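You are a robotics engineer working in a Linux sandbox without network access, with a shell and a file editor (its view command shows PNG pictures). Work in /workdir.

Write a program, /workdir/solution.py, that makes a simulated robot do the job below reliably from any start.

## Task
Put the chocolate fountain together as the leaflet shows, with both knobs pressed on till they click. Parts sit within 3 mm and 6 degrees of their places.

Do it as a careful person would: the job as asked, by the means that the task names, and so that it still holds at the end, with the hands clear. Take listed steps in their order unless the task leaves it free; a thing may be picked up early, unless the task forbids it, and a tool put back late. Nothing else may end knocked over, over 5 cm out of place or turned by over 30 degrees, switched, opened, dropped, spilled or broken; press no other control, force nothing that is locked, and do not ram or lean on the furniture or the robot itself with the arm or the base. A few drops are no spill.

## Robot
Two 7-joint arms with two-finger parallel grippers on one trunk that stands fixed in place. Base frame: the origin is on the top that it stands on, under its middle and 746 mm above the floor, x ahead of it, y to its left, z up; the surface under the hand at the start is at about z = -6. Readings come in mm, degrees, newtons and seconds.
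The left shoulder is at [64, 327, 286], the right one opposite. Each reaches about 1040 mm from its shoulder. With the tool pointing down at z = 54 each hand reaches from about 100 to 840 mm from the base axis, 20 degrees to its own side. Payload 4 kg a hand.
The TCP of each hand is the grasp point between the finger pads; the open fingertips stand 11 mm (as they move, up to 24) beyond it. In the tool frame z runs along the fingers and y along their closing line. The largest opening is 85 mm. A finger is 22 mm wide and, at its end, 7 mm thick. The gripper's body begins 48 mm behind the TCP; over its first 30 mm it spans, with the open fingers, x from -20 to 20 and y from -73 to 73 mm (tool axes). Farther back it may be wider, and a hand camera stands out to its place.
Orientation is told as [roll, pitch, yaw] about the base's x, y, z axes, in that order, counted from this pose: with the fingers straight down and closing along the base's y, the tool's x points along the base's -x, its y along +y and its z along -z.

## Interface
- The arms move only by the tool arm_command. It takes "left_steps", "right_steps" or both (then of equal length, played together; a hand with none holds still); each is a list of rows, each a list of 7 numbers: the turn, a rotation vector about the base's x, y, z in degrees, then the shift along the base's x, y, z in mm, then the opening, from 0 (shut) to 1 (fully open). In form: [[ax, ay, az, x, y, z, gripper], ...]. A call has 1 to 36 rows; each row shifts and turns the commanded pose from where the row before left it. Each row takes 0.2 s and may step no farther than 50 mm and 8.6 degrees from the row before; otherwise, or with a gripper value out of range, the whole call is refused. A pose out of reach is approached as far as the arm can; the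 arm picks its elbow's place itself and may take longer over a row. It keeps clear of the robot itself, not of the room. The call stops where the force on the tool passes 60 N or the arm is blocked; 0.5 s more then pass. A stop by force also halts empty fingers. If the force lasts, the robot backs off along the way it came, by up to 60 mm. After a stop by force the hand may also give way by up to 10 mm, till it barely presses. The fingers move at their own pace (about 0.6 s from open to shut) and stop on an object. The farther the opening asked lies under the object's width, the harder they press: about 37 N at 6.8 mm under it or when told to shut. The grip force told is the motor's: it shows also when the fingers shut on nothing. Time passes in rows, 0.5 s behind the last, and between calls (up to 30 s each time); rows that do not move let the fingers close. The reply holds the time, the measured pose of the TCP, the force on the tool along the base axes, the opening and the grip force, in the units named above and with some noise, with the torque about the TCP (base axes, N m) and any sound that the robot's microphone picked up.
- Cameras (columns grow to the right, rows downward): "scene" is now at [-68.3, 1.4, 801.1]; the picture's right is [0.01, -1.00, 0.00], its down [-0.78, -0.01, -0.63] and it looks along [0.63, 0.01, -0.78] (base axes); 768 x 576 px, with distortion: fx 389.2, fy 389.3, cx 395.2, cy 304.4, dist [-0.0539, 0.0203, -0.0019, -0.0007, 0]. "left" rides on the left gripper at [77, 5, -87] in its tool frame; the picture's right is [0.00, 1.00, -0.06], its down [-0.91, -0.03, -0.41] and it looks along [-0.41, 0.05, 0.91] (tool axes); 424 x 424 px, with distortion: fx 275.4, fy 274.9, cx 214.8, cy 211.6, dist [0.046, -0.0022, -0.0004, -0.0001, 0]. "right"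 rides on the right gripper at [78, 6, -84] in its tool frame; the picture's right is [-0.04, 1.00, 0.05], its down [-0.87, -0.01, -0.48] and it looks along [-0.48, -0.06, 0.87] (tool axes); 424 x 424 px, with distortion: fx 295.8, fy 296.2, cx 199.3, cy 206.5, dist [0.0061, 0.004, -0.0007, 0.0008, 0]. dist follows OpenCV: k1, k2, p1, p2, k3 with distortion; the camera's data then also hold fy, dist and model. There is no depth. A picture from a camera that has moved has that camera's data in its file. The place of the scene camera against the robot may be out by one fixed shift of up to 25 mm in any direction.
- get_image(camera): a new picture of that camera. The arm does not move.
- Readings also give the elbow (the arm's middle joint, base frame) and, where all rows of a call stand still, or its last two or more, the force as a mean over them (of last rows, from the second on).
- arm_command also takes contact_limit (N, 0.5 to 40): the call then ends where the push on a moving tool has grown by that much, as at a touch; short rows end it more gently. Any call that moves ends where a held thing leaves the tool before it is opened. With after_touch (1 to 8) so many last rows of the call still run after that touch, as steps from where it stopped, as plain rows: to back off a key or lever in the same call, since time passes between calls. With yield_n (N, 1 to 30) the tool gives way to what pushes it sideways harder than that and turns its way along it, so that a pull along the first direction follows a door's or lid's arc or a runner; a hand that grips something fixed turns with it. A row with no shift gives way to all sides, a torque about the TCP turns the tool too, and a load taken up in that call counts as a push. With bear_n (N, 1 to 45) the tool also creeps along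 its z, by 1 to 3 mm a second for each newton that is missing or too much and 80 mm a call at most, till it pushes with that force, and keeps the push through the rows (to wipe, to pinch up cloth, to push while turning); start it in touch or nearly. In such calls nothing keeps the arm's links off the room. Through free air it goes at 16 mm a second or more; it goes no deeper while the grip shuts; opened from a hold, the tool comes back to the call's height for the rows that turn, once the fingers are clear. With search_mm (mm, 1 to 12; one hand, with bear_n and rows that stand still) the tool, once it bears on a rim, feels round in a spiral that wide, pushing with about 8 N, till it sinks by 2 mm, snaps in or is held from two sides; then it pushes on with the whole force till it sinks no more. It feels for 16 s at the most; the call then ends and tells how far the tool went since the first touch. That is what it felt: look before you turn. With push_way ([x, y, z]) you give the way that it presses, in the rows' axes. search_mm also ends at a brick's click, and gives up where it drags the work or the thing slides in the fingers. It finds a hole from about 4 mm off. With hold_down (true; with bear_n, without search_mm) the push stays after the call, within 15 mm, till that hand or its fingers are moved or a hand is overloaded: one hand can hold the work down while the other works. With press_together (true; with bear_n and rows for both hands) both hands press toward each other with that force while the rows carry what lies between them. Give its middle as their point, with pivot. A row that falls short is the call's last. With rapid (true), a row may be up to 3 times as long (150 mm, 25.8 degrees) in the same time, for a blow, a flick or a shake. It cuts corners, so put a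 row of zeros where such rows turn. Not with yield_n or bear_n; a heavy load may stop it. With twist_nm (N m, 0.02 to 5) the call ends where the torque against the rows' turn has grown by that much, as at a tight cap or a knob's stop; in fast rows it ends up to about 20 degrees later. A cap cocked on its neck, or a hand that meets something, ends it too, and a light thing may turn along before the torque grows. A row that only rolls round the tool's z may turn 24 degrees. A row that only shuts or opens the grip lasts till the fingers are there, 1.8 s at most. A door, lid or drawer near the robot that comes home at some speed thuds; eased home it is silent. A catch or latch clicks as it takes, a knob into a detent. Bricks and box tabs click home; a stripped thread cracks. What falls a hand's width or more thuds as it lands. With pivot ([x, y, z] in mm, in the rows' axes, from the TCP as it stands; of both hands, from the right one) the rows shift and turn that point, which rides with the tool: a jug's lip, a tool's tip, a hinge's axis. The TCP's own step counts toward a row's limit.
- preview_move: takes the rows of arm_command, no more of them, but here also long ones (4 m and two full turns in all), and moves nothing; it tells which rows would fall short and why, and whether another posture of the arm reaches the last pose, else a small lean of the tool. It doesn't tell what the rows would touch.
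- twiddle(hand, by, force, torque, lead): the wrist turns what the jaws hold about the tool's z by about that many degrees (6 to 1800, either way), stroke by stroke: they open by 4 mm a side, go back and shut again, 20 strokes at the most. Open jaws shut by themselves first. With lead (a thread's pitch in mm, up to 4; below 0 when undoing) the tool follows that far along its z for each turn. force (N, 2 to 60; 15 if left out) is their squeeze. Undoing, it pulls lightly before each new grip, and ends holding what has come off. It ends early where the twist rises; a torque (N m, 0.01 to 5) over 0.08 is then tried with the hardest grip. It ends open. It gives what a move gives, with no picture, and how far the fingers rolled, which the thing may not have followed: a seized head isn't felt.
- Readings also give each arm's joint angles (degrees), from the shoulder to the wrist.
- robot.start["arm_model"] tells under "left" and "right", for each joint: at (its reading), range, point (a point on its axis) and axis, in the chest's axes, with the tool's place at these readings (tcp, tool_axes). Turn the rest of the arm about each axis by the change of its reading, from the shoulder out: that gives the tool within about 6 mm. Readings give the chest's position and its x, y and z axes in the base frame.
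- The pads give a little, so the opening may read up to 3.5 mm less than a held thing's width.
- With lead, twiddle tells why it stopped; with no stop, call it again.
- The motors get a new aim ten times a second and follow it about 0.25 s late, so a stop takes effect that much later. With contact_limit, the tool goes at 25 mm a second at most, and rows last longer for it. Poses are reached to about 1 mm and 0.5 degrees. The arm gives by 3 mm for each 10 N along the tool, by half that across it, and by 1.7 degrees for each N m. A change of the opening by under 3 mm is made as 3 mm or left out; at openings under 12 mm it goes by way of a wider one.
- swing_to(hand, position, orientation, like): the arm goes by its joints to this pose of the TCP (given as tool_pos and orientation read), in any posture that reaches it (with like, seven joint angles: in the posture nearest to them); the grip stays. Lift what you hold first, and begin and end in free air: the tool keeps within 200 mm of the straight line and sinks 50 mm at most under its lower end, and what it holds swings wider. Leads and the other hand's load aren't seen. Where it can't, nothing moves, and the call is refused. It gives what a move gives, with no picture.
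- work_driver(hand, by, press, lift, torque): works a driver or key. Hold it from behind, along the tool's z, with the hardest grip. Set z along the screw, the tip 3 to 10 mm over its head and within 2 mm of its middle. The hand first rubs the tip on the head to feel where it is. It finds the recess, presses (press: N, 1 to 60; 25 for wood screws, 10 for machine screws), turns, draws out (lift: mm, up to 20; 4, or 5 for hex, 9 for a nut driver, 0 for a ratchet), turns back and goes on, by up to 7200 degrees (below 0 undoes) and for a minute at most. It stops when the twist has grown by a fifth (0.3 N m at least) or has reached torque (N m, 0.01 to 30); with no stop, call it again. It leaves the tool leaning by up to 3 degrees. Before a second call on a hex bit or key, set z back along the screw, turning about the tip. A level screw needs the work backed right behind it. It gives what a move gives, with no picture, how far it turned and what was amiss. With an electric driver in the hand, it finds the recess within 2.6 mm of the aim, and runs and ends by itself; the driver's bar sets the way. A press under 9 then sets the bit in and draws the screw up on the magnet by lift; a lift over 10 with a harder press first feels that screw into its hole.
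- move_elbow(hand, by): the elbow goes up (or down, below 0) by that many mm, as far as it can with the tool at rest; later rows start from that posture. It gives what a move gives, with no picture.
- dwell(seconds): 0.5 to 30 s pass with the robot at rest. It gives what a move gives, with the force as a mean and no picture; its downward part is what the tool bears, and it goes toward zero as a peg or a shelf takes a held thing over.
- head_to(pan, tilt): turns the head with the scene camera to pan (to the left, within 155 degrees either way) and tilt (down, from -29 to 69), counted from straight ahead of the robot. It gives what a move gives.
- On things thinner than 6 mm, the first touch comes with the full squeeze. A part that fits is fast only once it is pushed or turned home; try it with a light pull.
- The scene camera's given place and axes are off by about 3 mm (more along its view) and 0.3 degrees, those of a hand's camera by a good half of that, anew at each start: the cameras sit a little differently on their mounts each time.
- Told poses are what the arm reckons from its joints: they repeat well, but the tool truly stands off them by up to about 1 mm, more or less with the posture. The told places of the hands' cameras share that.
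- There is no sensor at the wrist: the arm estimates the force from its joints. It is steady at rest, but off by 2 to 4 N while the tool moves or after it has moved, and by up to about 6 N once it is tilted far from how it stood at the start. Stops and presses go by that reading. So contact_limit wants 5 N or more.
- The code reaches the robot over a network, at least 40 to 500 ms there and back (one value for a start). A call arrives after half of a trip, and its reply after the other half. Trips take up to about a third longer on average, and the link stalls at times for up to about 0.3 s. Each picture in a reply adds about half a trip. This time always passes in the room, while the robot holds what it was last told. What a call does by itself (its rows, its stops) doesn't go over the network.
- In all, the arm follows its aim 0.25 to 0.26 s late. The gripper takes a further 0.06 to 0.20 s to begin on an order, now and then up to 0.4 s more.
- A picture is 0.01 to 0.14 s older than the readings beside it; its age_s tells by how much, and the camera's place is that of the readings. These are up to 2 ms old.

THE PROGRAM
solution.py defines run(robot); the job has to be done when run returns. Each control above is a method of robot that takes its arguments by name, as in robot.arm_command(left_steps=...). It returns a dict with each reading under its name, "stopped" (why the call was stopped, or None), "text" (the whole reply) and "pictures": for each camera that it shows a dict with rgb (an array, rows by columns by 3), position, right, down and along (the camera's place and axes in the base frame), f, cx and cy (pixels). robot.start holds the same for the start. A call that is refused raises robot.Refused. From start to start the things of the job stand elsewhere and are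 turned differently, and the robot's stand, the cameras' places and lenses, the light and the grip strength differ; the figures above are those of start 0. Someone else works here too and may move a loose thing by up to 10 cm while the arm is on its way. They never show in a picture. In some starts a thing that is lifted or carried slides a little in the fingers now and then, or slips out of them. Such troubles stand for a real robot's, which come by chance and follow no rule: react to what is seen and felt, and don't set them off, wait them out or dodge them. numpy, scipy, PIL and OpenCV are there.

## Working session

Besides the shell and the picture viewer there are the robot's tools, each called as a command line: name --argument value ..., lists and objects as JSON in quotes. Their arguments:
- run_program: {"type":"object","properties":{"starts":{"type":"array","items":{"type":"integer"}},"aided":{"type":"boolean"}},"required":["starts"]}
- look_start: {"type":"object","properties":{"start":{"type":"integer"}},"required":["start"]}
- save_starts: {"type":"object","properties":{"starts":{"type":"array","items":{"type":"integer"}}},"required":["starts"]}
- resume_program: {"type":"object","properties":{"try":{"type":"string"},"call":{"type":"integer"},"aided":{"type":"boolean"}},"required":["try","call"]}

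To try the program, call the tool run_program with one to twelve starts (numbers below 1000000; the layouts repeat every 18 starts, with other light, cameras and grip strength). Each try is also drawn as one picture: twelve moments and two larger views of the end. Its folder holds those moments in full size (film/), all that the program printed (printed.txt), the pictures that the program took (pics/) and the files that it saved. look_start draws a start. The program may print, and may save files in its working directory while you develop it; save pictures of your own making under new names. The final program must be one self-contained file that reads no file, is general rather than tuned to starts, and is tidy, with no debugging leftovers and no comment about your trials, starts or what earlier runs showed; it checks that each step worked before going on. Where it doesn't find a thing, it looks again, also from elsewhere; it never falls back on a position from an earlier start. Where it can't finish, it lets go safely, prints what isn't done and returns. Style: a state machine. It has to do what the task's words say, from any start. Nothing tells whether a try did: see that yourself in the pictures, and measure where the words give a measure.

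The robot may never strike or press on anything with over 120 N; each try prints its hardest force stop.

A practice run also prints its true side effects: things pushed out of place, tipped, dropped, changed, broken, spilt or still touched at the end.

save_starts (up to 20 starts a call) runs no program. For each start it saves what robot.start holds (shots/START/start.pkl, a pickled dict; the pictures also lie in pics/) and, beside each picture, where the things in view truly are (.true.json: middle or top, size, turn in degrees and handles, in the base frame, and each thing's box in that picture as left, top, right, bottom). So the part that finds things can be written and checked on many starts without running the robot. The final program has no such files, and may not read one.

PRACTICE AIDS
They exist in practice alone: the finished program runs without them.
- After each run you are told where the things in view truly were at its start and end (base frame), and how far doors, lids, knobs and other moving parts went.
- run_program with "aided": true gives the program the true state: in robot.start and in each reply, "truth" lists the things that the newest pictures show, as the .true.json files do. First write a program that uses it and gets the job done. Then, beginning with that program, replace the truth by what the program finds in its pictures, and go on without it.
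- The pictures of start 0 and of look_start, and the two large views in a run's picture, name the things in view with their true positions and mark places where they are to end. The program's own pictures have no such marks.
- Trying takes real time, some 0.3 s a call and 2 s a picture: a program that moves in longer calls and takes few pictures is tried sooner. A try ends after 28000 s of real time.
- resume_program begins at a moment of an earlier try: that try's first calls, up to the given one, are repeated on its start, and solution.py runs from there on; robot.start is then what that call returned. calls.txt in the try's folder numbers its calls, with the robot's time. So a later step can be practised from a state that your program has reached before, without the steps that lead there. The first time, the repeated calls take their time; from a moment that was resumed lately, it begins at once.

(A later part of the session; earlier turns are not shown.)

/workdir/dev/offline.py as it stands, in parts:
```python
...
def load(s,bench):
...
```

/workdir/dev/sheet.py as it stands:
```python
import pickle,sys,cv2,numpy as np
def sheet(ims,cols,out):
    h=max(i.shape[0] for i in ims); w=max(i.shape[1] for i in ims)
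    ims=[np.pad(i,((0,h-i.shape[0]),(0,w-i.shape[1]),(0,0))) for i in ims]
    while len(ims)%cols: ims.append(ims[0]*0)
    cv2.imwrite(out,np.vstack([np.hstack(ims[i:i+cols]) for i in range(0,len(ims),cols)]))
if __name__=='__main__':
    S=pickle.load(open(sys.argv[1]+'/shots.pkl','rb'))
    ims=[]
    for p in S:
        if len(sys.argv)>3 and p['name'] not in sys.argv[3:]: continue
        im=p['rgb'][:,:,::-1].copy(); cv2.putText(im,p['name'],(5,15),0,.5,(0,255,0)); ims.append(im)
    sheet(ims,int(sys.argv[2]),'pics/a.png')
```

run_program --starts '[4,9]' --aided true

```text
start 4: the program ran to its end; ended at 785 s after 449 calls; force stops 0; side effects: none; picture: runs/010_start4/film.png
truly, at the start (base frame, mm): seal ring middle [553.0, 387.0, 12.0]; auger middle [523.0, 196.0, 88.0], turned -26.0 degrees; tower tube middle [636.0, 201.0, 40.0], turned 5.0 degrees; large fountain tier middle [528.0, -230.0, 28.0], turned 54.0 degrees; tower tube middle [514.0, 279.0, 40.0], turned 22.0 degrees; medium fountain tier middle [728.0, -197.0, 28.0], turned -106.0 degrees; tower tube middle [746.0, 128.0, 40.0], turned -40.0 degrees; small fountain tier middle [753.0, -49.0, 28.0], turned 63.0 degrees; fountain crown middle [476.0, -352.0, 22.0], turned 45.0 degrees; heat knob middle [740.0, 298.0, 18.0], turned -148.0 degrees; motor knob middle [606.0, 307.0, 18.0], turned 167.0 degrees; chocolate fountain leaflet middle [317.0, -2.0, 121.0], turned 95.0 degrees; chocolate fountain base middle [591.0, 13.0, 55.0], turned 89.0 degrees; fountain work board middle [611.0, -15.0, 10.0], turned 89.0 degrees
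truly, at the end (base frame, mm): tower tube middle [590.0, -24.0, 214.0], turned -15.0 degrees; large fountain tier middle [591.0, -26.0, 110.0], turned -85.0 degrees; medium fountain tier middle [590.0, -24.0, 164.0], turned -20.0 degrees; small fountain tier middle [590.0, -24.0, 218.0], turned 83.0 degrees; fountain crown middle [590.0, -24.0, 250.0], turned -55.0 degrees; heat knob middle [563.0, 116.0, 59.0], turned -28.0 degrees; motor knob middle [623.0, 114.0, 59.0], turned -13.0 degrees

start 9: the program ran to its end; ended at 114 s after 44 calls; force stops 0; side effects: none; picture: runs/010_start9/film.png
truly, at the start (base frame, mm): seal ring middle [634.0, 400.0, 15.0]; auger middle [470.0, 228.0, 89.0], turned 89.0 degrees; tower tube middle [674.0, 280.0, 42.0], turned -82.0 degrees; large fountain tier middle [427.0, -233.0, 30.0], turned 31.0 degrees; tower tube middle [717.0, 391.0, 42.0], turned 92.0 degrees; medium fountain tier middle [597.0, -372.0, 30.0], turned 128.0 degrees; tower tube middle [690.0, 72.0, 42.0], turned 65.0 degrees; small fountain tier middle [660.0, -232.0, 30.0], turned -32.0 degrees; fountain crown middle [557.0, -161.0, 25.0], turned -39.0 degrees; heat knob middle [573.0, 338.0, 20.0], turned 24.0 degrees; motor knob middle [598.0, 296.0, 20.0], turned -48.0 degrees; chocolate fountain leaflet middle [239.0, -35.0, 124.0], turned 87.0 degrees; chocolate fountain base middle [528.0, 41.0, 57.0], turned 83.0 degrees; fountain work board middle [544.0, 12.0, 13.0], turned 83.0 degrees
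truly, at the end (base frame, mm): seal ring middle [634.0, 400.0, 15.0]; auger middle [470.0, 228.0, 89.0], turned 89.0 degrees; tower tube middle [674.0, 280.0, 42.0], turned -82.0 degrees; large fountain tier middle [427.0, -233.0, 30.0], turned 31.0 degrees; tower tube middle [717.0, 391.0, 42.0], turned 92.0 degrees; medium fountain tier middle [597.0, -372.0, 30.0], turned 128.0 degrees; tower tube middle [690.0, 72.0, 42.0], turned 65.0 degrees; small fountain tier middle [660.0, -232.0, 30.0], turned -32.0 degrees; fountain crown middle [557.0, -161.0, 25.0], turned -39.0 degrees; heat knob middle [573.0, 338.0, 20.0], turned 24.0 degrees; motor knob middle [598.0, 296.0, 20.0], turned -48.0 degrees
^^^^^^^^^^^^^^^^
  File "solution.py", line 1014, in swing
    reply = self.link.call("swing_to", hand=self.name, position=tcp[-1].tolist(), orientation=angles.tolist(),
                           like=end.tolist())
  File "solution.py", line 835, in call
    raise Setback(f"{control} was refused: {refusal}") from None
<run_path>.Setback: swing_to was refused: it found no way there; nothing moved
```

```bash
cd /workdir; cat runs/010_start4/log.txt; head -8 runs/010_start9/log.txt; tail -3 runs/010_start9/calls.txt
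```

```text
[43] survey [589.73 -24.07   8.8 ] 99.39 15 cpu 54.49 [('lar', array([ 527., -230.,   28.])), ('med', array([ 727., -197.,   28.])), ('sma', array([752., -49.,  28.])), ('tub', array([745., 128.,  40.])), ('tub', array([635., 200.,  40.])), ('tub', array([513., 279.,  40.])), ('cro', array([ 476., -352.,   22.])), ('sea', array([552., 387.,  12.])), ('hea', array([739., 298.,  18.])), ('mot', array([605., 307.,  18.])), ('aug', array([522., 196.,  87.]))]
[43] == plan seal ring left tilt 0 az 220 180 cost 0.15 0.23 cpu 0.22 clock 112.50
[46] reach 0.75 [0.28 0.05 0.05] 0.00
[59] grasp 45.72 43.20 0.0
[65] align [ 0.16  0.22 -0.18] [-0.17  1.01  0.81] 1.19 [0.13 0.82] [0.17 0.84]
[66] lower 19.10 True [-0.36 -0.03 19.09] [-0.4  1.  -0.2]
[71] lower 11.10 True [ 0.54  0.17 11.89] [ 0.5 -1.5  0.3]
[72] lower 2.50 True [-0.16 -0.23  3.29] [-0.3 -0.3  1.8]
[73]    * arm_command stopped in row 7 (left hand): the force on the tool changed by as much as was asked; the commanded pose now lies on the row's line, as far along as the tool got {}
[73] lower -4 False [ 0.34 -0.43  3.19] [-1.   0.2  2.1]
[78] release seal ring [ 0.21 -0.56  3.38] [0.28 1.74 0.68] 0.93 [0.82 0.7 ]
[78] == plan auger left tilt 15 az -19 -30 cost 0.21 0.23 cpu 0.23 clock 189.90
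[81] reach 0.49 [-0.11 -0.09  0.05] 0.00
[94] grasp 20.47 20.80 48.5
[100] align [ 0.29  0.43 -0.15] [-0.15 -0.18 -0.53] 0.34 [0.3  0.92] [0.33 0.91]
[101] lower 19.90 True [-0.37  0.03 19.48] [-0.8 -1.6 -0.8]
[106] lower 11.90 True [-0.07 -0.17 10.98] [ 0.8 -0.2 -1.7]
[107] lower 2.50 True [0.03 0.13 3.38] [-0.7 -1.   0.4]
[108] lower -4 True [0.53 0.53 0.48] [-2.  -0.4  3.2]
[113] release auger [-0.51 -0.39  0.63] [ 0.94 -5.26  0.47] 2.26 [0.34 1.  ]
[113] == plan tube left tilt 60 az -90 40 cost 0.41 0.57 cpu 4.78 clock 238.80
[117] reach 0.64 [ 0.45 -0.48  0.05] 0.00
[130] grasp 30.21 29.90 48.3
[138] align [ 0.28 -0.29  0.  ] [-0.89  0.03  1.35] 0.56 [0.53 0.64] [0.67 0.64]
[139] lower 156.80 True [ -0.27  -0.13 156.28] [ 0.1 -0.9  0.2]
[144] lower 148.80 True [ -0.07  -0.23 149.28] [ 1.5 -1.7 -3.1]
[145] lower 19.60 True [ 0.03  0.07 18.48] [ 0.6 -0.8 -1.4]
[150] lower 11.60 True [ 0.33 -0.03 11.38] [ 1.7 -1.6 -2.8]
[151] lower 2.50 True [-0.17 -0.13  2.78] [ 0.4 -0.5 -1.3]
[152]    * arm_command stopped in row 8 (left hand): the force on the tool changed by as much as was asked; the commanded pose now lies on the row's line, as far along as the tool got {}
[152] lower -4 False [ 0.03 -0.73  1.98] [ 0.6 -0.2 -0.6]
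[157] release tube [-0.38 -0.17  1.99] [-0.56 -0.66  1.99] 1.26 [0.63 0.87]
[157] == plan large tier right tilt 60 az 100 -40 cost 0.53 0.63 cpu 0.97 clock 315.80
[162] reach 0.69 [-0.78 -0.11  0.05] 0.00
[175] grasp 45.72 43.90 47.8
[182] align [-0.46  0.38 -0.07] [-0.48  1.04  1.43] 1.57 [0.27 0.62] [0.44 0.61]
[183] lower 29.80 True [-0.75 -0.87 30.14] [-2.8  0.5  1.2]
[188] lower 21.80 True [ 0.15  0.43 21.54] [-2.6  1.4  0.2]
[189]    * arm_command stopped in row 8 (right hand): the force on the tool changed by as much as was asked; the commanded pose now lies on the row's line, as far along as the tool got {}
[189] lower 2.50 False [-0.25 -0.07  6.34] [0.5 0.7 3.5]
[194] release large tier [ 0.29 -0.49  6.42] [ 1.02 -0.92  3.89] 0.32 [0.78 0.79]
[194] == plan tube left tilt 45 az 100 40 cost 0.30 0.55 cpu 2.65 clock 389.80
[199] reach 0.61 [-0.5  -0.18  0.05] 0.00
[212] grasp 30.21 29.90 39.3
[217] align [ 0.2  -0.23 -0.11] [-0.01  0.13  0.59] 0.61 [0.66 0.79] [0.68 0.75]
[218] lower 105.10 True [ -0.51  -0.34 104.84] [ 2.2 -2.4  0.1]
[223] lower 97.10 True [-0.01 -0.14 97.04] [ 1.5 -1.8 -3.6]
[224] lower 13.90 True [ 0.19  0.16 13.64] [ 0.2 -0.1 -0.6]
[229] lower 5.90 True [ 0.09 -0.54  6.24] [-1.1 -1.2 -1.6]
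[230] lower 2.50 True [-0.11 -0.54  3.14] [-1.  -2.2  0.3]
[231]    * arm_command stopped in row 7 (left hand): the force on the tool changed by as much as was asked; the commanded pose now lies on the row's line, as far along as the tool got {}
[231] lower -4 False [ 0.19 -0.14  3.04] [ 1.7 -0.7 -0.7]
[236] release tube [0.03 0.37 3.17] [-0.81 -1.13  1.85] 2.03 [0.62 0.7 ]
[236] == plan medium tier right tilt 52 az 20 110 cost 0.27 0.46 cpu 0.87 clock 458.50
[242] reach 0.57 [0.73 0.06 0.05] 0.00
[254] grasp 45.72 45.20 39.7
[260] align [ 0.28  0.35 -0.05] [-0.49 -0.85  1.03] 0.53 [0.44 0.5 ] [0.68 0.5 ]
[261] lower 29.80 True [-0.43 -0.38 29.95] [-0.8 -2.   4.7]
[266] lower 21.80 True [ 0.17 -0.18 21.35] [-1.  -2.5  2. ]
[267] lower 2.50 True [0.17 0.02 5.65] [-1.1 -3.   6.8]
[268]    * arm_command stopped in row 7 (right hand): the force on the tool changed by as much as was asked; the commanded pose now lies on the row's line, as far along as the tool got {}
[268] lower -4 False [0.17 0.12 5.65] [-1.5 -2.5  2.4]
[273] release medium tier [-0.2  -0.41  5.68] [-0.04  0.37  4.89] 0.45 [0.62 0.81]
[273] == plan tube left tilt 15 az -10 -30 cost 0.16 0.23 cpu 0.98 clock 521.70
[276] reach 0.67 [ 0.22 -0.15  0.05] 0.00
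[288] grasp 30.21 29.60 38.4
[294] align [0.22 0.11 0.09] [0.35 0.18 0.88] 0.98 [0.48 0.59] [0.53 0.59]
[295] lower 53.40 True [ 0.11 -0.06 52.01] [-1.9 -1.9 -0.7]
[300] lower 45.40 True [-0.29 -0.06 45.21] [ 0.7 -1.1 -2.8]
[301] lower 13.90 True [-0.79  0.34 13.81] [-0.1  0.1 -1.7]
[306] lower 5.90 True [-0.49  0.14  6.11] [ 1.1 -1.7 -1.7]
[307]    * arm_command stopped in row 2 (left hand): the force on the tool changed by as much as was asked; the commanded pose now lies on the row's line, as far along as the tool got {}
[307] lower 2.50 False [-0.19  0.04  6.01] [-0.7 -1.1  1.2]
[312] release tube [-0.52  0.03  5.93] [-0.29  0.05  6.69] 0.83 [0.72 0.93]
[312] == plan small tier right tilt 15 az 10 30 cost 0.33 0.23 cpu 0.58 clock 574.60
[316] reach 0.66 [1.08 0.48 0.05] 0.00
[329] grasp 45.72 45.50 48.0
[336] align [-0.79 -0.37 -0.25] [-0.01  1.32  0.54] 0.36 [0.4  0.74] [0.73 0.74]
[337] lower 29.80 True [-0.76  0.08 29.92] [-0.4  1.3  2.4]
[342] lower 21.80 True [ 0.14  0.08 21.82] [-0.5 -1.1  3. ]
[343] lower 2.50 True [ 0.54 -0.22  7.22] [-2.4 -3.1  7.5]
[344]    * arm_command stopped in row 8 (right hand): the force on the tool changed by as much as was asked; the commanded pose now lies on the row's line, as far along as the tool got {}
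[344] lower -4 False [0.34 0.38 7.42] [-0.8 -1.7  2.1]
[349] release small tier [1.42 1.   7.67] [0.01 0.52 7.81] 0.53 [0.68 0.87]
[349] == plan crown right tilt 15 az 130 30 cost 0.22 0.24 cpu 0.26 clock 627.00
[351] reach 0.67 [-1.11 -0.77  0.05] 0.00
[364] grasp 53.67 53.30 47.2
[369] align [-0.29 -0.4  -0.31] [-1.56  1.07  0.5 ] 0.66 [0.22 0.92] [0.72 0.93]
[370] lower 13.90 True [ 0.    0.72 13.43] [ 0.1 -0.8  2.7]
[375]    * arm_command stopped in row 9 (right hand): the force on the tool changed by as much as was asked; the commanded pose now lies on the row's line, as far along as the tool got {}
[375] lower 5.90 False [-0.2  -0.08  7.13] [-0.6 -0.7  4.2]
[380] release crown [0.07 0.33 7.44] [-0.01  0.05  7.21] 0.66 [0.7  0.87]
[380] == plan heat knob left tilt 0 az 210 -30 cost 0.13 0.24 cpu 0.28 clock 675.00
[383] reach 0.69 [-0.04 -0.22  0.05] 0.00
[396] grasp 26.04 26.00 48.4
[401] align [-0.12 -0.41 -0.65] [-0.92  0.62  1.23] 0.63 [0.1  0.68] [0.58 0.67]
[402] lower 14.20 True [-0.03 -0.23 14.33] [-0.6 -0.1  2.3]
[407] lower 6.20 True [ 0.37 -0.13  5.33] [ 0.9 -0.9  0.8]
[408] lower 2.50 True [0.27 0.07 3.13] [ 1.2 -0.5  0.4]
[409]    * arm_command stopped in row 7 (left hand): the force on the tool changed by as much as was asked; the commanded pose now lies on the row's line, as far along as the tool got {}
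[409] lower -4 False [ 0.37 -0.03  1.83] [-0.5  0.5  1.4]
[414] release heat knob [0.44 0.26 2.48] [ 0.59 -0.3   3.31] 1.21 [0.71 1.  ]
[414] == plan motor knob left tilt 0 az 210 30 cost 0.14 0.23 cpu 0.28 clock 728.10
[416] reach 0.62 [ 0.02 -0.75  0.05] 0.00
[429] grasp 26.04 26.50 41.8
[435] align [-0.53 -0.26 -0.45] [-0.09  0.59  1.19] 1.09 [0.39 0.7 ] [0.53 0.7 ]
[436] lower 14.20 True [-0.64  0.33 13.6 ] [-1.  -0.3 -0.8]
[441] lower 6.20 True [-0.24 -0.27  6.9 ] [-0.9 -0.3 -0.4]
[442] lower 2.50 True [-0.04  0.03  2.2 ] [-0.2 -0.3  1.2]
[443]    * arm_command stopped in row 6 (left hand): the force on the tool changed by as much as was asked; the commanded pose now lies on the row's line, as far along as the tool got {}
[443] lower -4 False [0.46 0.03 2.2 ] [-0.2  0.6  1. ]
[448] release motor knob [1.03 0.31 2.64] [0.94 0.26 3.69] 0.89 [0.65 1.  ]
[44] REFUSED swing_to it found no way there; nothing moved
[44] SETBACK in survey swing_to was refused: it found no way there; nothing moved
[44] Traceback (most recent call last):
  File "solution.py", line 1439, in run
    try: Job(_Rec(robot)).run()
         ~~~~~~~~~~~~~~~~~~~~^^
  File "solution.py", line 1203, in run
    state = state()
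41 109.9 s swing_to
42 110.2 s get_image
43 113.7 s swing_to
```

View /workdir/runs/010_start4/film.png

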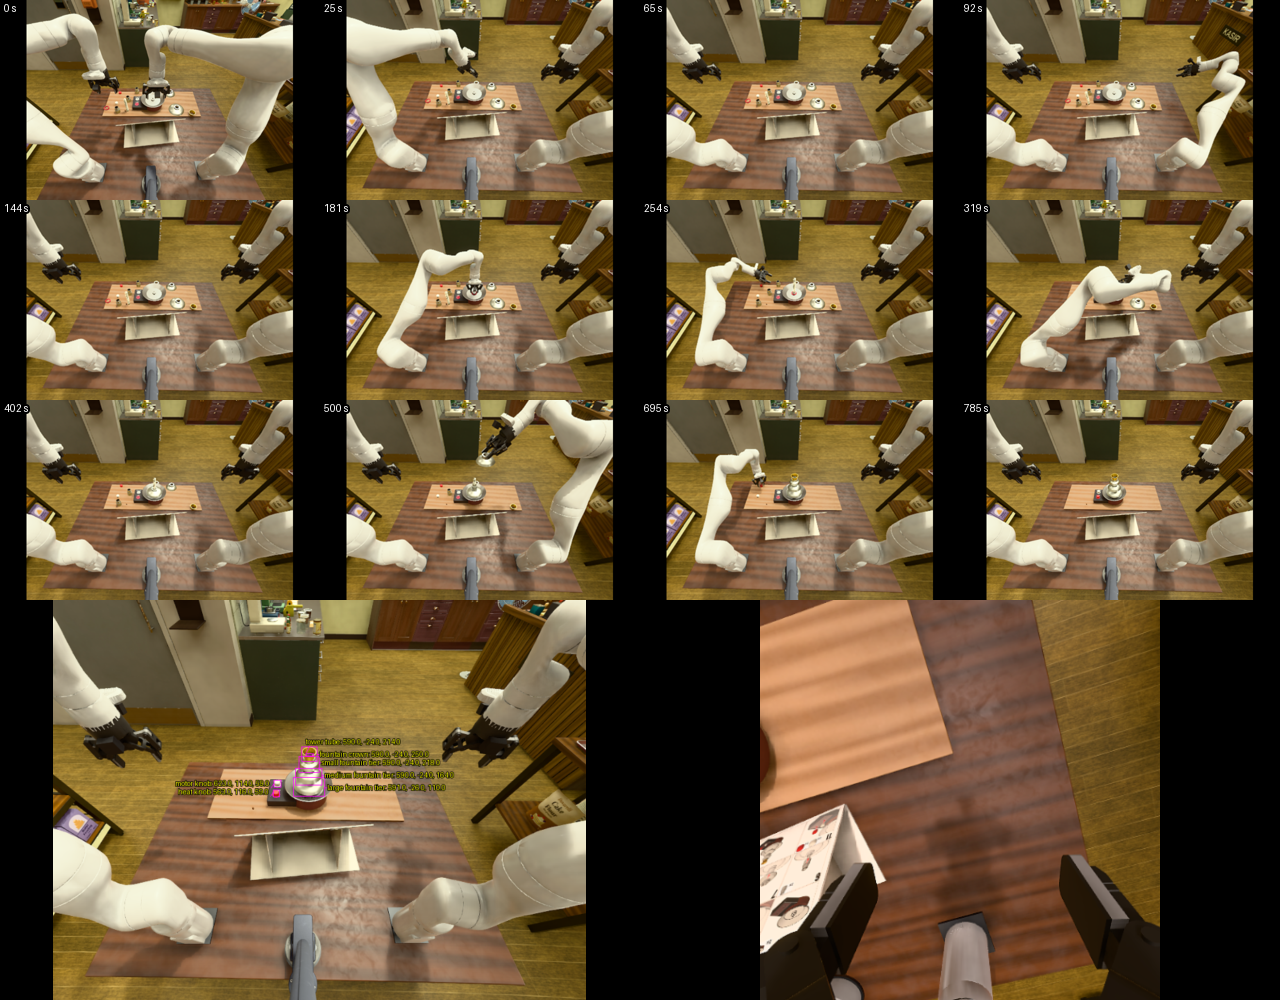

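```bash
cd /workdir; cat > dev/rec.py <<'E'
import pickle,sys,glob,cv2,numpy as np
sys.path.insert(0,'/workdir/dev')
from sheet import sheet
def loadrec(r):
    return pickle.load(open(glob.glob(f'/workdir/runs/{r}/rec.pkl')[0],'rb'))
if __name__=='__main__':
    start,R=loadrec(sys.argv[1]); mode=sys.argv[2]
    if mode=='pics':
        a,b=map(int,sys.argv[3].split('-')) if '-' in sys.argv[3] else (0,9999); only=None if '-' in sys.argv[3] else list(map(int,sys.argv[3].split(',')))
        ims=[]
        for i,(k,_,r) in enumerate(R,1):
            if k=='get_image' and a<=i<=b and (not only or i in only):
                for n,p in r['pictures'].items():
                    im=cv2.imdecode(p['rgb'],1)[:,:,::-1].copy()
                    if n=='scene': im=im[76:500,172:596].copy()
                    if len(sys.argv)>5: im=cv2.resize(im,None,fx=float(sys.argv[5]),fy=float(sys.argv[5]))
                    cv2.putText(im,f'{i}{n[0]}',(5,15),0,.5,(0,255,0)); ims.append(im)
        sheet(ims,int(sys.argv[4]),'/workdir/pics/a.png')
    if mode=='calls':
        a,b=map(int,sys.argv[3].split('-'))
        for i,(k,g,r) in enumerate(R,1):
            if a<=i<=b:
                h=g.get('hand') or g.get('camera') or ('left' if 'left_steps' in g else 'right')
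                gg={q:(f'{len(v)}x sum',np.round(np.sum(v,0)[:6],1).tolist(),round(v[-1][6]*85,1)) if 'steps' in q else np.round(v,1).tolist() if isinstance(v,list) else v for q,v in g.items()}
                print(i,k,gg,'->',r if isinstance(r,str) else (r['clock'],r.get(h+'_tool_pos'),r.get(h+'_contact_force'),r.get(h+'_gripper_width'),r.get(h+'_finger_force'),(r['stopped'] or '')[:60],{q:v for q,v in r.items() if q not in start and q not in('stopped','truth') and 'mean' not in q}))
    if mode=='truth':
        last={}
        for i,(k,g,r) in enumerate(R,1):
            for t in (r.get('truth') or []) if isinstance(r,dict) else []:
                key=(t['name'],tuple(t['centre']),t.get('tilt'))
                if key not in last and i>int(sys.argv[3]) and (len(sys.argv)<5 or sys.argv[4] in t['name']): print(i,t['name'],t['centre'],t.get('tilt'),t.get('foot_top_z',t.get('top_z')),{x:t[x] for x in t if x not in ('name','centre','size','yaw','tilt','foot_top_z','box','top_z','corners')} or '')
                last[key]=1
E
python3 dev/rec.py 010_start4 truth 44; python3 dev/rec.py 010_start9 calls 41-44; python3 dev/rec.py 010_start4 pics 44-194 6 0.8
```

```text
61 seal ring [553.0, 386.0, 50.0] None 59.0 
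62 seal ring [554.0, 387.0, 99.0] None 109.0 
63 seal ring [589.0, -26.0, 157.0] None 167.0 
64 seal ring [589.0, -25.0, 108.0] None 117.0 
66 seal ring [588.0, -26.0, 85.0] None 92.0 
67 seal ring [589.0, -26.0, 85.0] None 92.0 
68 seal ring [589.0, -26.0, 82.0] None 91.0 
69 seal ring [589.0, -25.0, 83.0] None 91.0 
70 seal ring [590.0, -26.0, 82.0] None 90.0 
71 seal ring [590.0, -26.0, 77.0] None 84.0 
72 seal ring [589.0, -25.0, 72.0] None 76.0 
73 seal ring [590.0, -26.0, 72.0] None 76.0 
75 seal ring [590.0, -29.0, 74.0] None 78.0 
76 seal ring [591.0, -22.0, 72.0] None 75.0 
94 auger [522.0, 196.0, 88.0] 0 [9.0, 166.0] 
96 auger [523.0, 197.0, 134.0] 0 [55.0, 212.0] 
97 auger [523.0, 197.0, 184.0] 0 [105.0, 262.0] 
98 auger [590.0, -24.0, 242.0] 0 [163.0, 321.0] 
99 auger [590.0, -24.0, 192.0] 0 [113.0, 271.0] 
101 auger [590.0, -24.0, 183.0] 1 [104.0, 261.0] 
102 auger [591.0, -24.0, 183.0] 1 [104.0, 262.0] 
103 auger [590.0, -25.0, 184.0] 0 [105.0, 262.0] 
104 auger [589.0, -24.0, 182.0] 1 [104.0, 261.0] 
105 auger [591.0, -25.0, 182.0] 1 [104.0, 261.0] 
106 auger [590.0, -24.0, 174.0] 0 [95.0, 252.0] 
107 auger [590.0, -24.0, 166.0] 0 [87.0, 245.0] 
108 auger [590.0, -24.0, 163.0] 0 [85.0, 242.0] 
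132 tower tube [746.0, 128.0, 84.0] 0 [53.0, 115.0] 
133 tower tube [745.0, 128.0, 193.0] 0 [162.0, 224.0] 
134 tower tube [607.0, 68.0, 170.0] 48 [132.0, 209.0] 
135 tower tube [530.0, 71.0, 212.0] 72 [175.0, 249.0] 
136 tower tube [499.0, 38.0, 476.0] 0 [445.0, 507.0] 
137 tower tube [590.0, -25.0, 285.0] 0 [254.0, 316.0] 
139 tower tube [590.0, -24.0, 261.0] 0 [230.0, 292.0] 
140 tower tube [590.0, -24.0, 262.0] 1 [231.0, 294.0] 
141 tower tube [591.0, -24.0, 261.0] 1 [230.0, 292.0] 
142 tower tube [591.0, -24.0, 262.0] 1 [231.0, 294.0] 
143 tower tube [590.0, -24.0, 261.0] 1 [230.0, 292.0] 
144 tower tube [591.0, -25.0, 254.0] 1 [223.0, 285.0] 
145 tower tube [590.0, -24.0, 123.0] 1 [92.0, 154.0] 
146 tower tube [590.0, -24.0, 124.0] 1 [93.0, 156.0] 
147 tower tube [591.0, -25.0, 124.0] 1 [93.0, 155.0] 
148 tower tube [590.0, -25.0, 124.0] 1 [93.0, 156.0] 
149 tower tube [591.0, -24.0, 124.0] 1 [93.0, 155.0] 
150 tower tube [591.0, -24.0, 116.0] 1 [85.0, 147.0] 
151 tower tube [590.0, -25.0, 107.0] 1 [76.0, 138.0] 
152 tower tube [590.0, -25.0, 107.0] 0 [76.0, 138.0] 
154 tower tube [590.0, -25.0, 106.0] 0 [76.0, 137.0] 
175 large fountain tier [526.0, -230.0, 28.0] 0 [9.0, 47.0] 
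177 large fountain tier [527.0, -230.0, 72.0] 1 [52.0, 92.0] 
178 large fountain tier [526.0, -230.0, 183.0] 1 [163.0, 203.0] 
179 large fountain tier [466.0, -226.0, 170.0] 85 [74.0, 267.0] 
180 large fountain tier [590.0, -24.0, 382.0] 4 [357.0, 407.0] 
181 large fountain tier [590.0, -24.0, 272.0] 4 [247.0, 298.0] 
183 large fountain tier [591.0, -26.0, 136.0] 4 [110.0, 161.0] 
184 seal ring [590.0, -21.0, 72.0] None 75.0 
184 large fountain tier [591.0, -26.0, 135.0] 5 [109.0, 161.0] 
185 seal ring [590.0, -22.0, 72.0] None 76.0 
185 large fountain tier [592.0, -25.0, 135.0] 4 [109.0, 160.0] 
186 large fountain tier [592.0, -25.0, 136.0] 5 [110.0, 162.0] 
188 large fountain tier [592.0, -25.0, 127.0] 4 [102.0, 152.0] 
189 large fountain tier [591.0, -25.0, 112.0] 5 [86.0, 138.0] 
189 tower tube [591.0, -25.0, 106.0] 0 [76.0, 137.0] 
191 seal ring [592.0, -22.0, 72.0] None 75.0 
191 large fountain tier [591.0, -26.0, 110.0] 0 [91.0, 129.0] 
214 tower tube [513.0, 279.0, 84.0] 0 [53.0, 115.0] 
215 tower tube [532.0, 15.0, 396.0] 0 [365.0, 427.0] 
216 tower tube [591.0, -24.0, 286.0] 0 [255.0, 317.0] 
217 tower tube [591.0, -24.0, 285.0] 0 [254.0, 316.0] 
218 tower tube [590.0, -25.0, 262.0] 1 [231.0, 293.0] 
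219 tower tube [590.0, -24.0, 263.0] 0 [232.0, 294.0] 
221 tower tube [591.0, -24.0, 262.0] 0 [231.0, 293.0] 
222 tower tube [589.0, -25.0, 262.0] 1 [231.0, 293.0] 
223 tower tube [591.0, -24.0, 254.0] 1 [223.0, 285.0] 
224 tower tube [591.0, -24.0, 171.0] 1 [140.0, 202.0] 
226 tower tube [590.0, -25.0, 171.0] 0 [140.0, 202.0] 
227 tower tube [590.0, -25.0, 171.0] 1 [140.0, 202.0] 
228 tower tube [590.0, -24.0, 171.0] 1 [140.0, 202.0] 
229 tower tube [591.0, -25.0, 163.0] 1 [132.0, 195.0] 
230 large fountain tier [591.0, -25.0, 110.0] 0 [91.0, 129.0] 
230 tower tube [590.0, -25.0, 160.0] 0 [129.0, 191.0] 
231 large fountain tier [591.0, -25.0, 111.0] 0 [91.0, 130.0] 
231 tower tube [591.0, -24.0, 160.0] 0 [129.0, 191.0] 
231 tower tube [591.0, -25.0, 107.0] 0 [76.0, 138.0] 
233 tower tube [591.0, -25.0, 160.0] 0 [129.0, 191.0] 
254 medium fountain tier [728.0, -196.0, 28.0] 0 [9.0, 47.0] 
256 medium fountain tier [728.0, -196.0, 73.0] 0 [53.0, 92.0] 
257 medium fountain tier [690.0, -237.0, 149.0] 29 [96.0, 202.0] 
258 medium fountain tier [494.0, -79.0, 463.0] 1 [443.0, 483.0] 
259 medium fountain tier [590.0, -23.0, 273.0] 1 [253.0, 293.0] 
261 medium fountain tier [590.0, -24.0, 188.0] 0 [169.0, 208.0] 
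262 medium fountain tier [590.0, -24.0, 189.0] 0 [170.0, 209.0] 
263 medium fountain tier [591.0, -24.0, 188.0] 0 [169.0, 207.0] 
264 medium fountain tier [590.0, -23.0, 189.0] 0 [169.0, 208.0] 
266 medium fountain tier [590.0, -24.0, 180.0] 0 [160.0, 199.0] 
267 medium fountain tier [590.0, -24.0, 164.0] 0 [145.0, 183.0] 
290 tower tube [635.0, 201.0, 85.0] 0 [54.0, 116.0] 
291 tower tube [634.0, 201.0, 135.0] 0 [104.0, 166.0] 
292 tower tube [590.0, -24.0, 335.0] 1 [304.0, 366.0] 
293 tower tube [591.0, -24.0, 286.0] 1 [255.0, 317.0] 
295 tower tube [590.0, -24.0, 260.0] 1 [229.0, 291.0] 
296 tower tube [590.0, -24.0, 263.0] 1 [231.0, 294.0] 
300 tower tube [590.0, -24.0, 254.0] 1 [222.0, 285.0] 
301 tower tube [589.0, -24.0, 222.0] 1 [191.0, 253.0] 
302 tower tube [590.0, -24.0, 222.0] 1 [191.0, 253.0] 
303 tower tube [590.0, -25.0, 223.0] 1 [192.0, 254.0] 
304 tower tube [589.0, -24.0, 223.0] 1 [191.0, 254.0] 
305 tower tube [591.0, -24.0, 222.0] 1 [190.0, 253.0] 
306 tower tube [590.0, -24.0, 214.0] 1 [183.0, 246.0] 
309 tower tube [590.0, -25.0, 214.0] 0 [183.0, 245.0] 
329 small fountain tier [753.0, -48.0, 28.0] 0 [9.0, 47.0] 
331 small fountain tier [753.0, -48.0, 73.0] 0 [54.0, 92.0] 
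332 small fountain tier [646.0, -313.0, 285.0] 3 [263.0, 306.0] 
333 small fountain tier [397.0, -439.0, 390.0] 5 [367.0, 414.0] 
334 small fountain tier [589.0, -23.0, 323.0] 0 [304.0, 342.0] 
335 small fountain tier [590.0, -24.0, 274.0] 0 [254.0, 293.0] 
337 tower tube [590.0, -24.0, 214.0] 0 [183.0, 245.0] 
337 small fountain tier [590.0, -24.0, 240.0] 0 [221.0, 260.0] 
338 small fountain tier [591.0, -24.0, 241.0] 0 [221.0, 260.0] 
339 small fountain tier [590.0, -24.0, 242.0] 1 [222.0, 261.0] 
340 small fountain tier [590.0, -24.0, 239.0] 0 [220.0, 259.0] 
342 small fountain tier [590.0, -24.0, 232.0] 0 [213.0, 252.0] 
343 medium fountain tier [591.0, -24.0, 164.0] 0 [145.0, 183.0] 
343 small fountain tier [591.0, -24.0, 218.0] 0 [199.0, 237.0] 
346 small fountain tier [590.0, -24.0, 218.0] 0 [199.0, 237.0] 
364 fountain crown [475.0, -353.0, 22.0] 0 [9.0, 36.0] 
366 fountain crown [475.0, -353.0, 68.0] 0 [54.0, 81.0] 
367 fountain crown [529.0, -59.0, 378.0] 0 [364.0, 392.0] 
368 fountain crown [589.0, -24.0, 267.0] 0 [254.0, 281.0] 
369 fountain crown [589.0, -24.0, 268.0] 0 [254.0, 281.0] 
370 fountain crown [590.0, -23.0, 257.0] 0 [243.0, 270.0] 
371 fountain crown [590.0, -25.0, 258.0] 0 [245.0, 272.0] 
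372 fountain crown [590.0, -25.0, 257.0] 0 [243.0, 270.0] 
373 fountain crown [590.0, -23.0, 258.0] 0 [244.0, 271.0] 
374 fountain crown [590.0, -24.0, 257.0] 1 [243.0, 271.0] 
375 fountain crown [590.0, -24.0, 250.0] 0 [237.0, 264.0] 
396 heat knob [740.0, 299.0, 18.0] 0 [9.0, 27.0] 
398 heat knob [739.0, 298.0, 63.0] 0 [54.0, 72.0] 
399 heat knob [563.0, 116.0, 133.0] 0 [123.0, 142.0] 
400 heat knob [563.0, 116.0, 82.0] 0 [73.0, 92.0] 
401 heat knob [563.0, 117.0, 83.0] 0 [73.0, 92.0] 
402 heat knob [563.0, 116.0, 72.0] 1 [63.0, 81.0] 
405 heat knob [563.0, 117.0, 72.0] 1 [63.0, 81.0] 
406 heat knob [562.0, 116.0, 72.0] 1 [63.0, 81.0] 
407 heat knob [563.0, 116.0, 63.0] 1 [54.0, 72.0] 
408 heat knob [563.0, 116.0, 61.0] 1 [51.0, 70.0] 
409 heat knob [563.0, 116.0, 59.0] 1 [50.0, 69.0] 
411 heat knob [563.0, 116.0, 59.0] 0 [50.0, 68.0] 
431 motor knob [607.0, 307.0, 63.0] 0 [54.0, 72.0] 
432 motor knob [625.0, 215.0, 96.0] 0 [87.0, 105.0] 
433 motor knob [622.0, 114.0, 133.0] 0 [124.0, 142.0] 
434 motor knob [622.0, 114.0, 82.0] 0 [73.0, 91.0] 
436 motor knob [623.0, 115.0, 71.0] 1 [62.0, 80.0] 
437 motor knob [624.0, 115.0, 72.0] 1 [63.0, 81.0] 
438 motor knob [622.0, 114.0, 71.0] 1 [62.0, 81.0] 
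441 motor knob [623.0, 114.0, 64.0] 1 [55.0, 73.0] 
442 motor knob [623.0, 114.0, 59.0] 1 [50.0, 69.0] 
445 motor knob [623.0, 114.0, 59.0] 0 [50.0, 68.0] 
41 swing_to {'hand': 'right', 'position': [530.5, -382.7, 320.1], 'orientation': [0.0, 7.8, -93.0], 'like': [-11.6, 23.3, 0.0, 75.0, -7.8, 82.9, 99.7]} -> (109.9, [530.3, -382.4, 320.8], [1.2, 0.3, -0.1], 85.2, 0.0, '', {})Traceback (most recent call last):
  File "/workdir/dev/rec.py", line 25, in <module>
    print(i,k,gg,'->',r if isinstance(r,str) else (r['clock'],r.get(h+'_tool_pos'),r.get(h+'_contact_force'),r.get(h+'_gripper_width'),r.get(h+'_finger_force'),(r['stopped'] or '')[:60],{q:v for q,v in r.items() if q not in start and q not in('stopped','truth') and 'mean' not in q}))
                                                   ~^^^^^^^^^
KeyError: 'clock'
```

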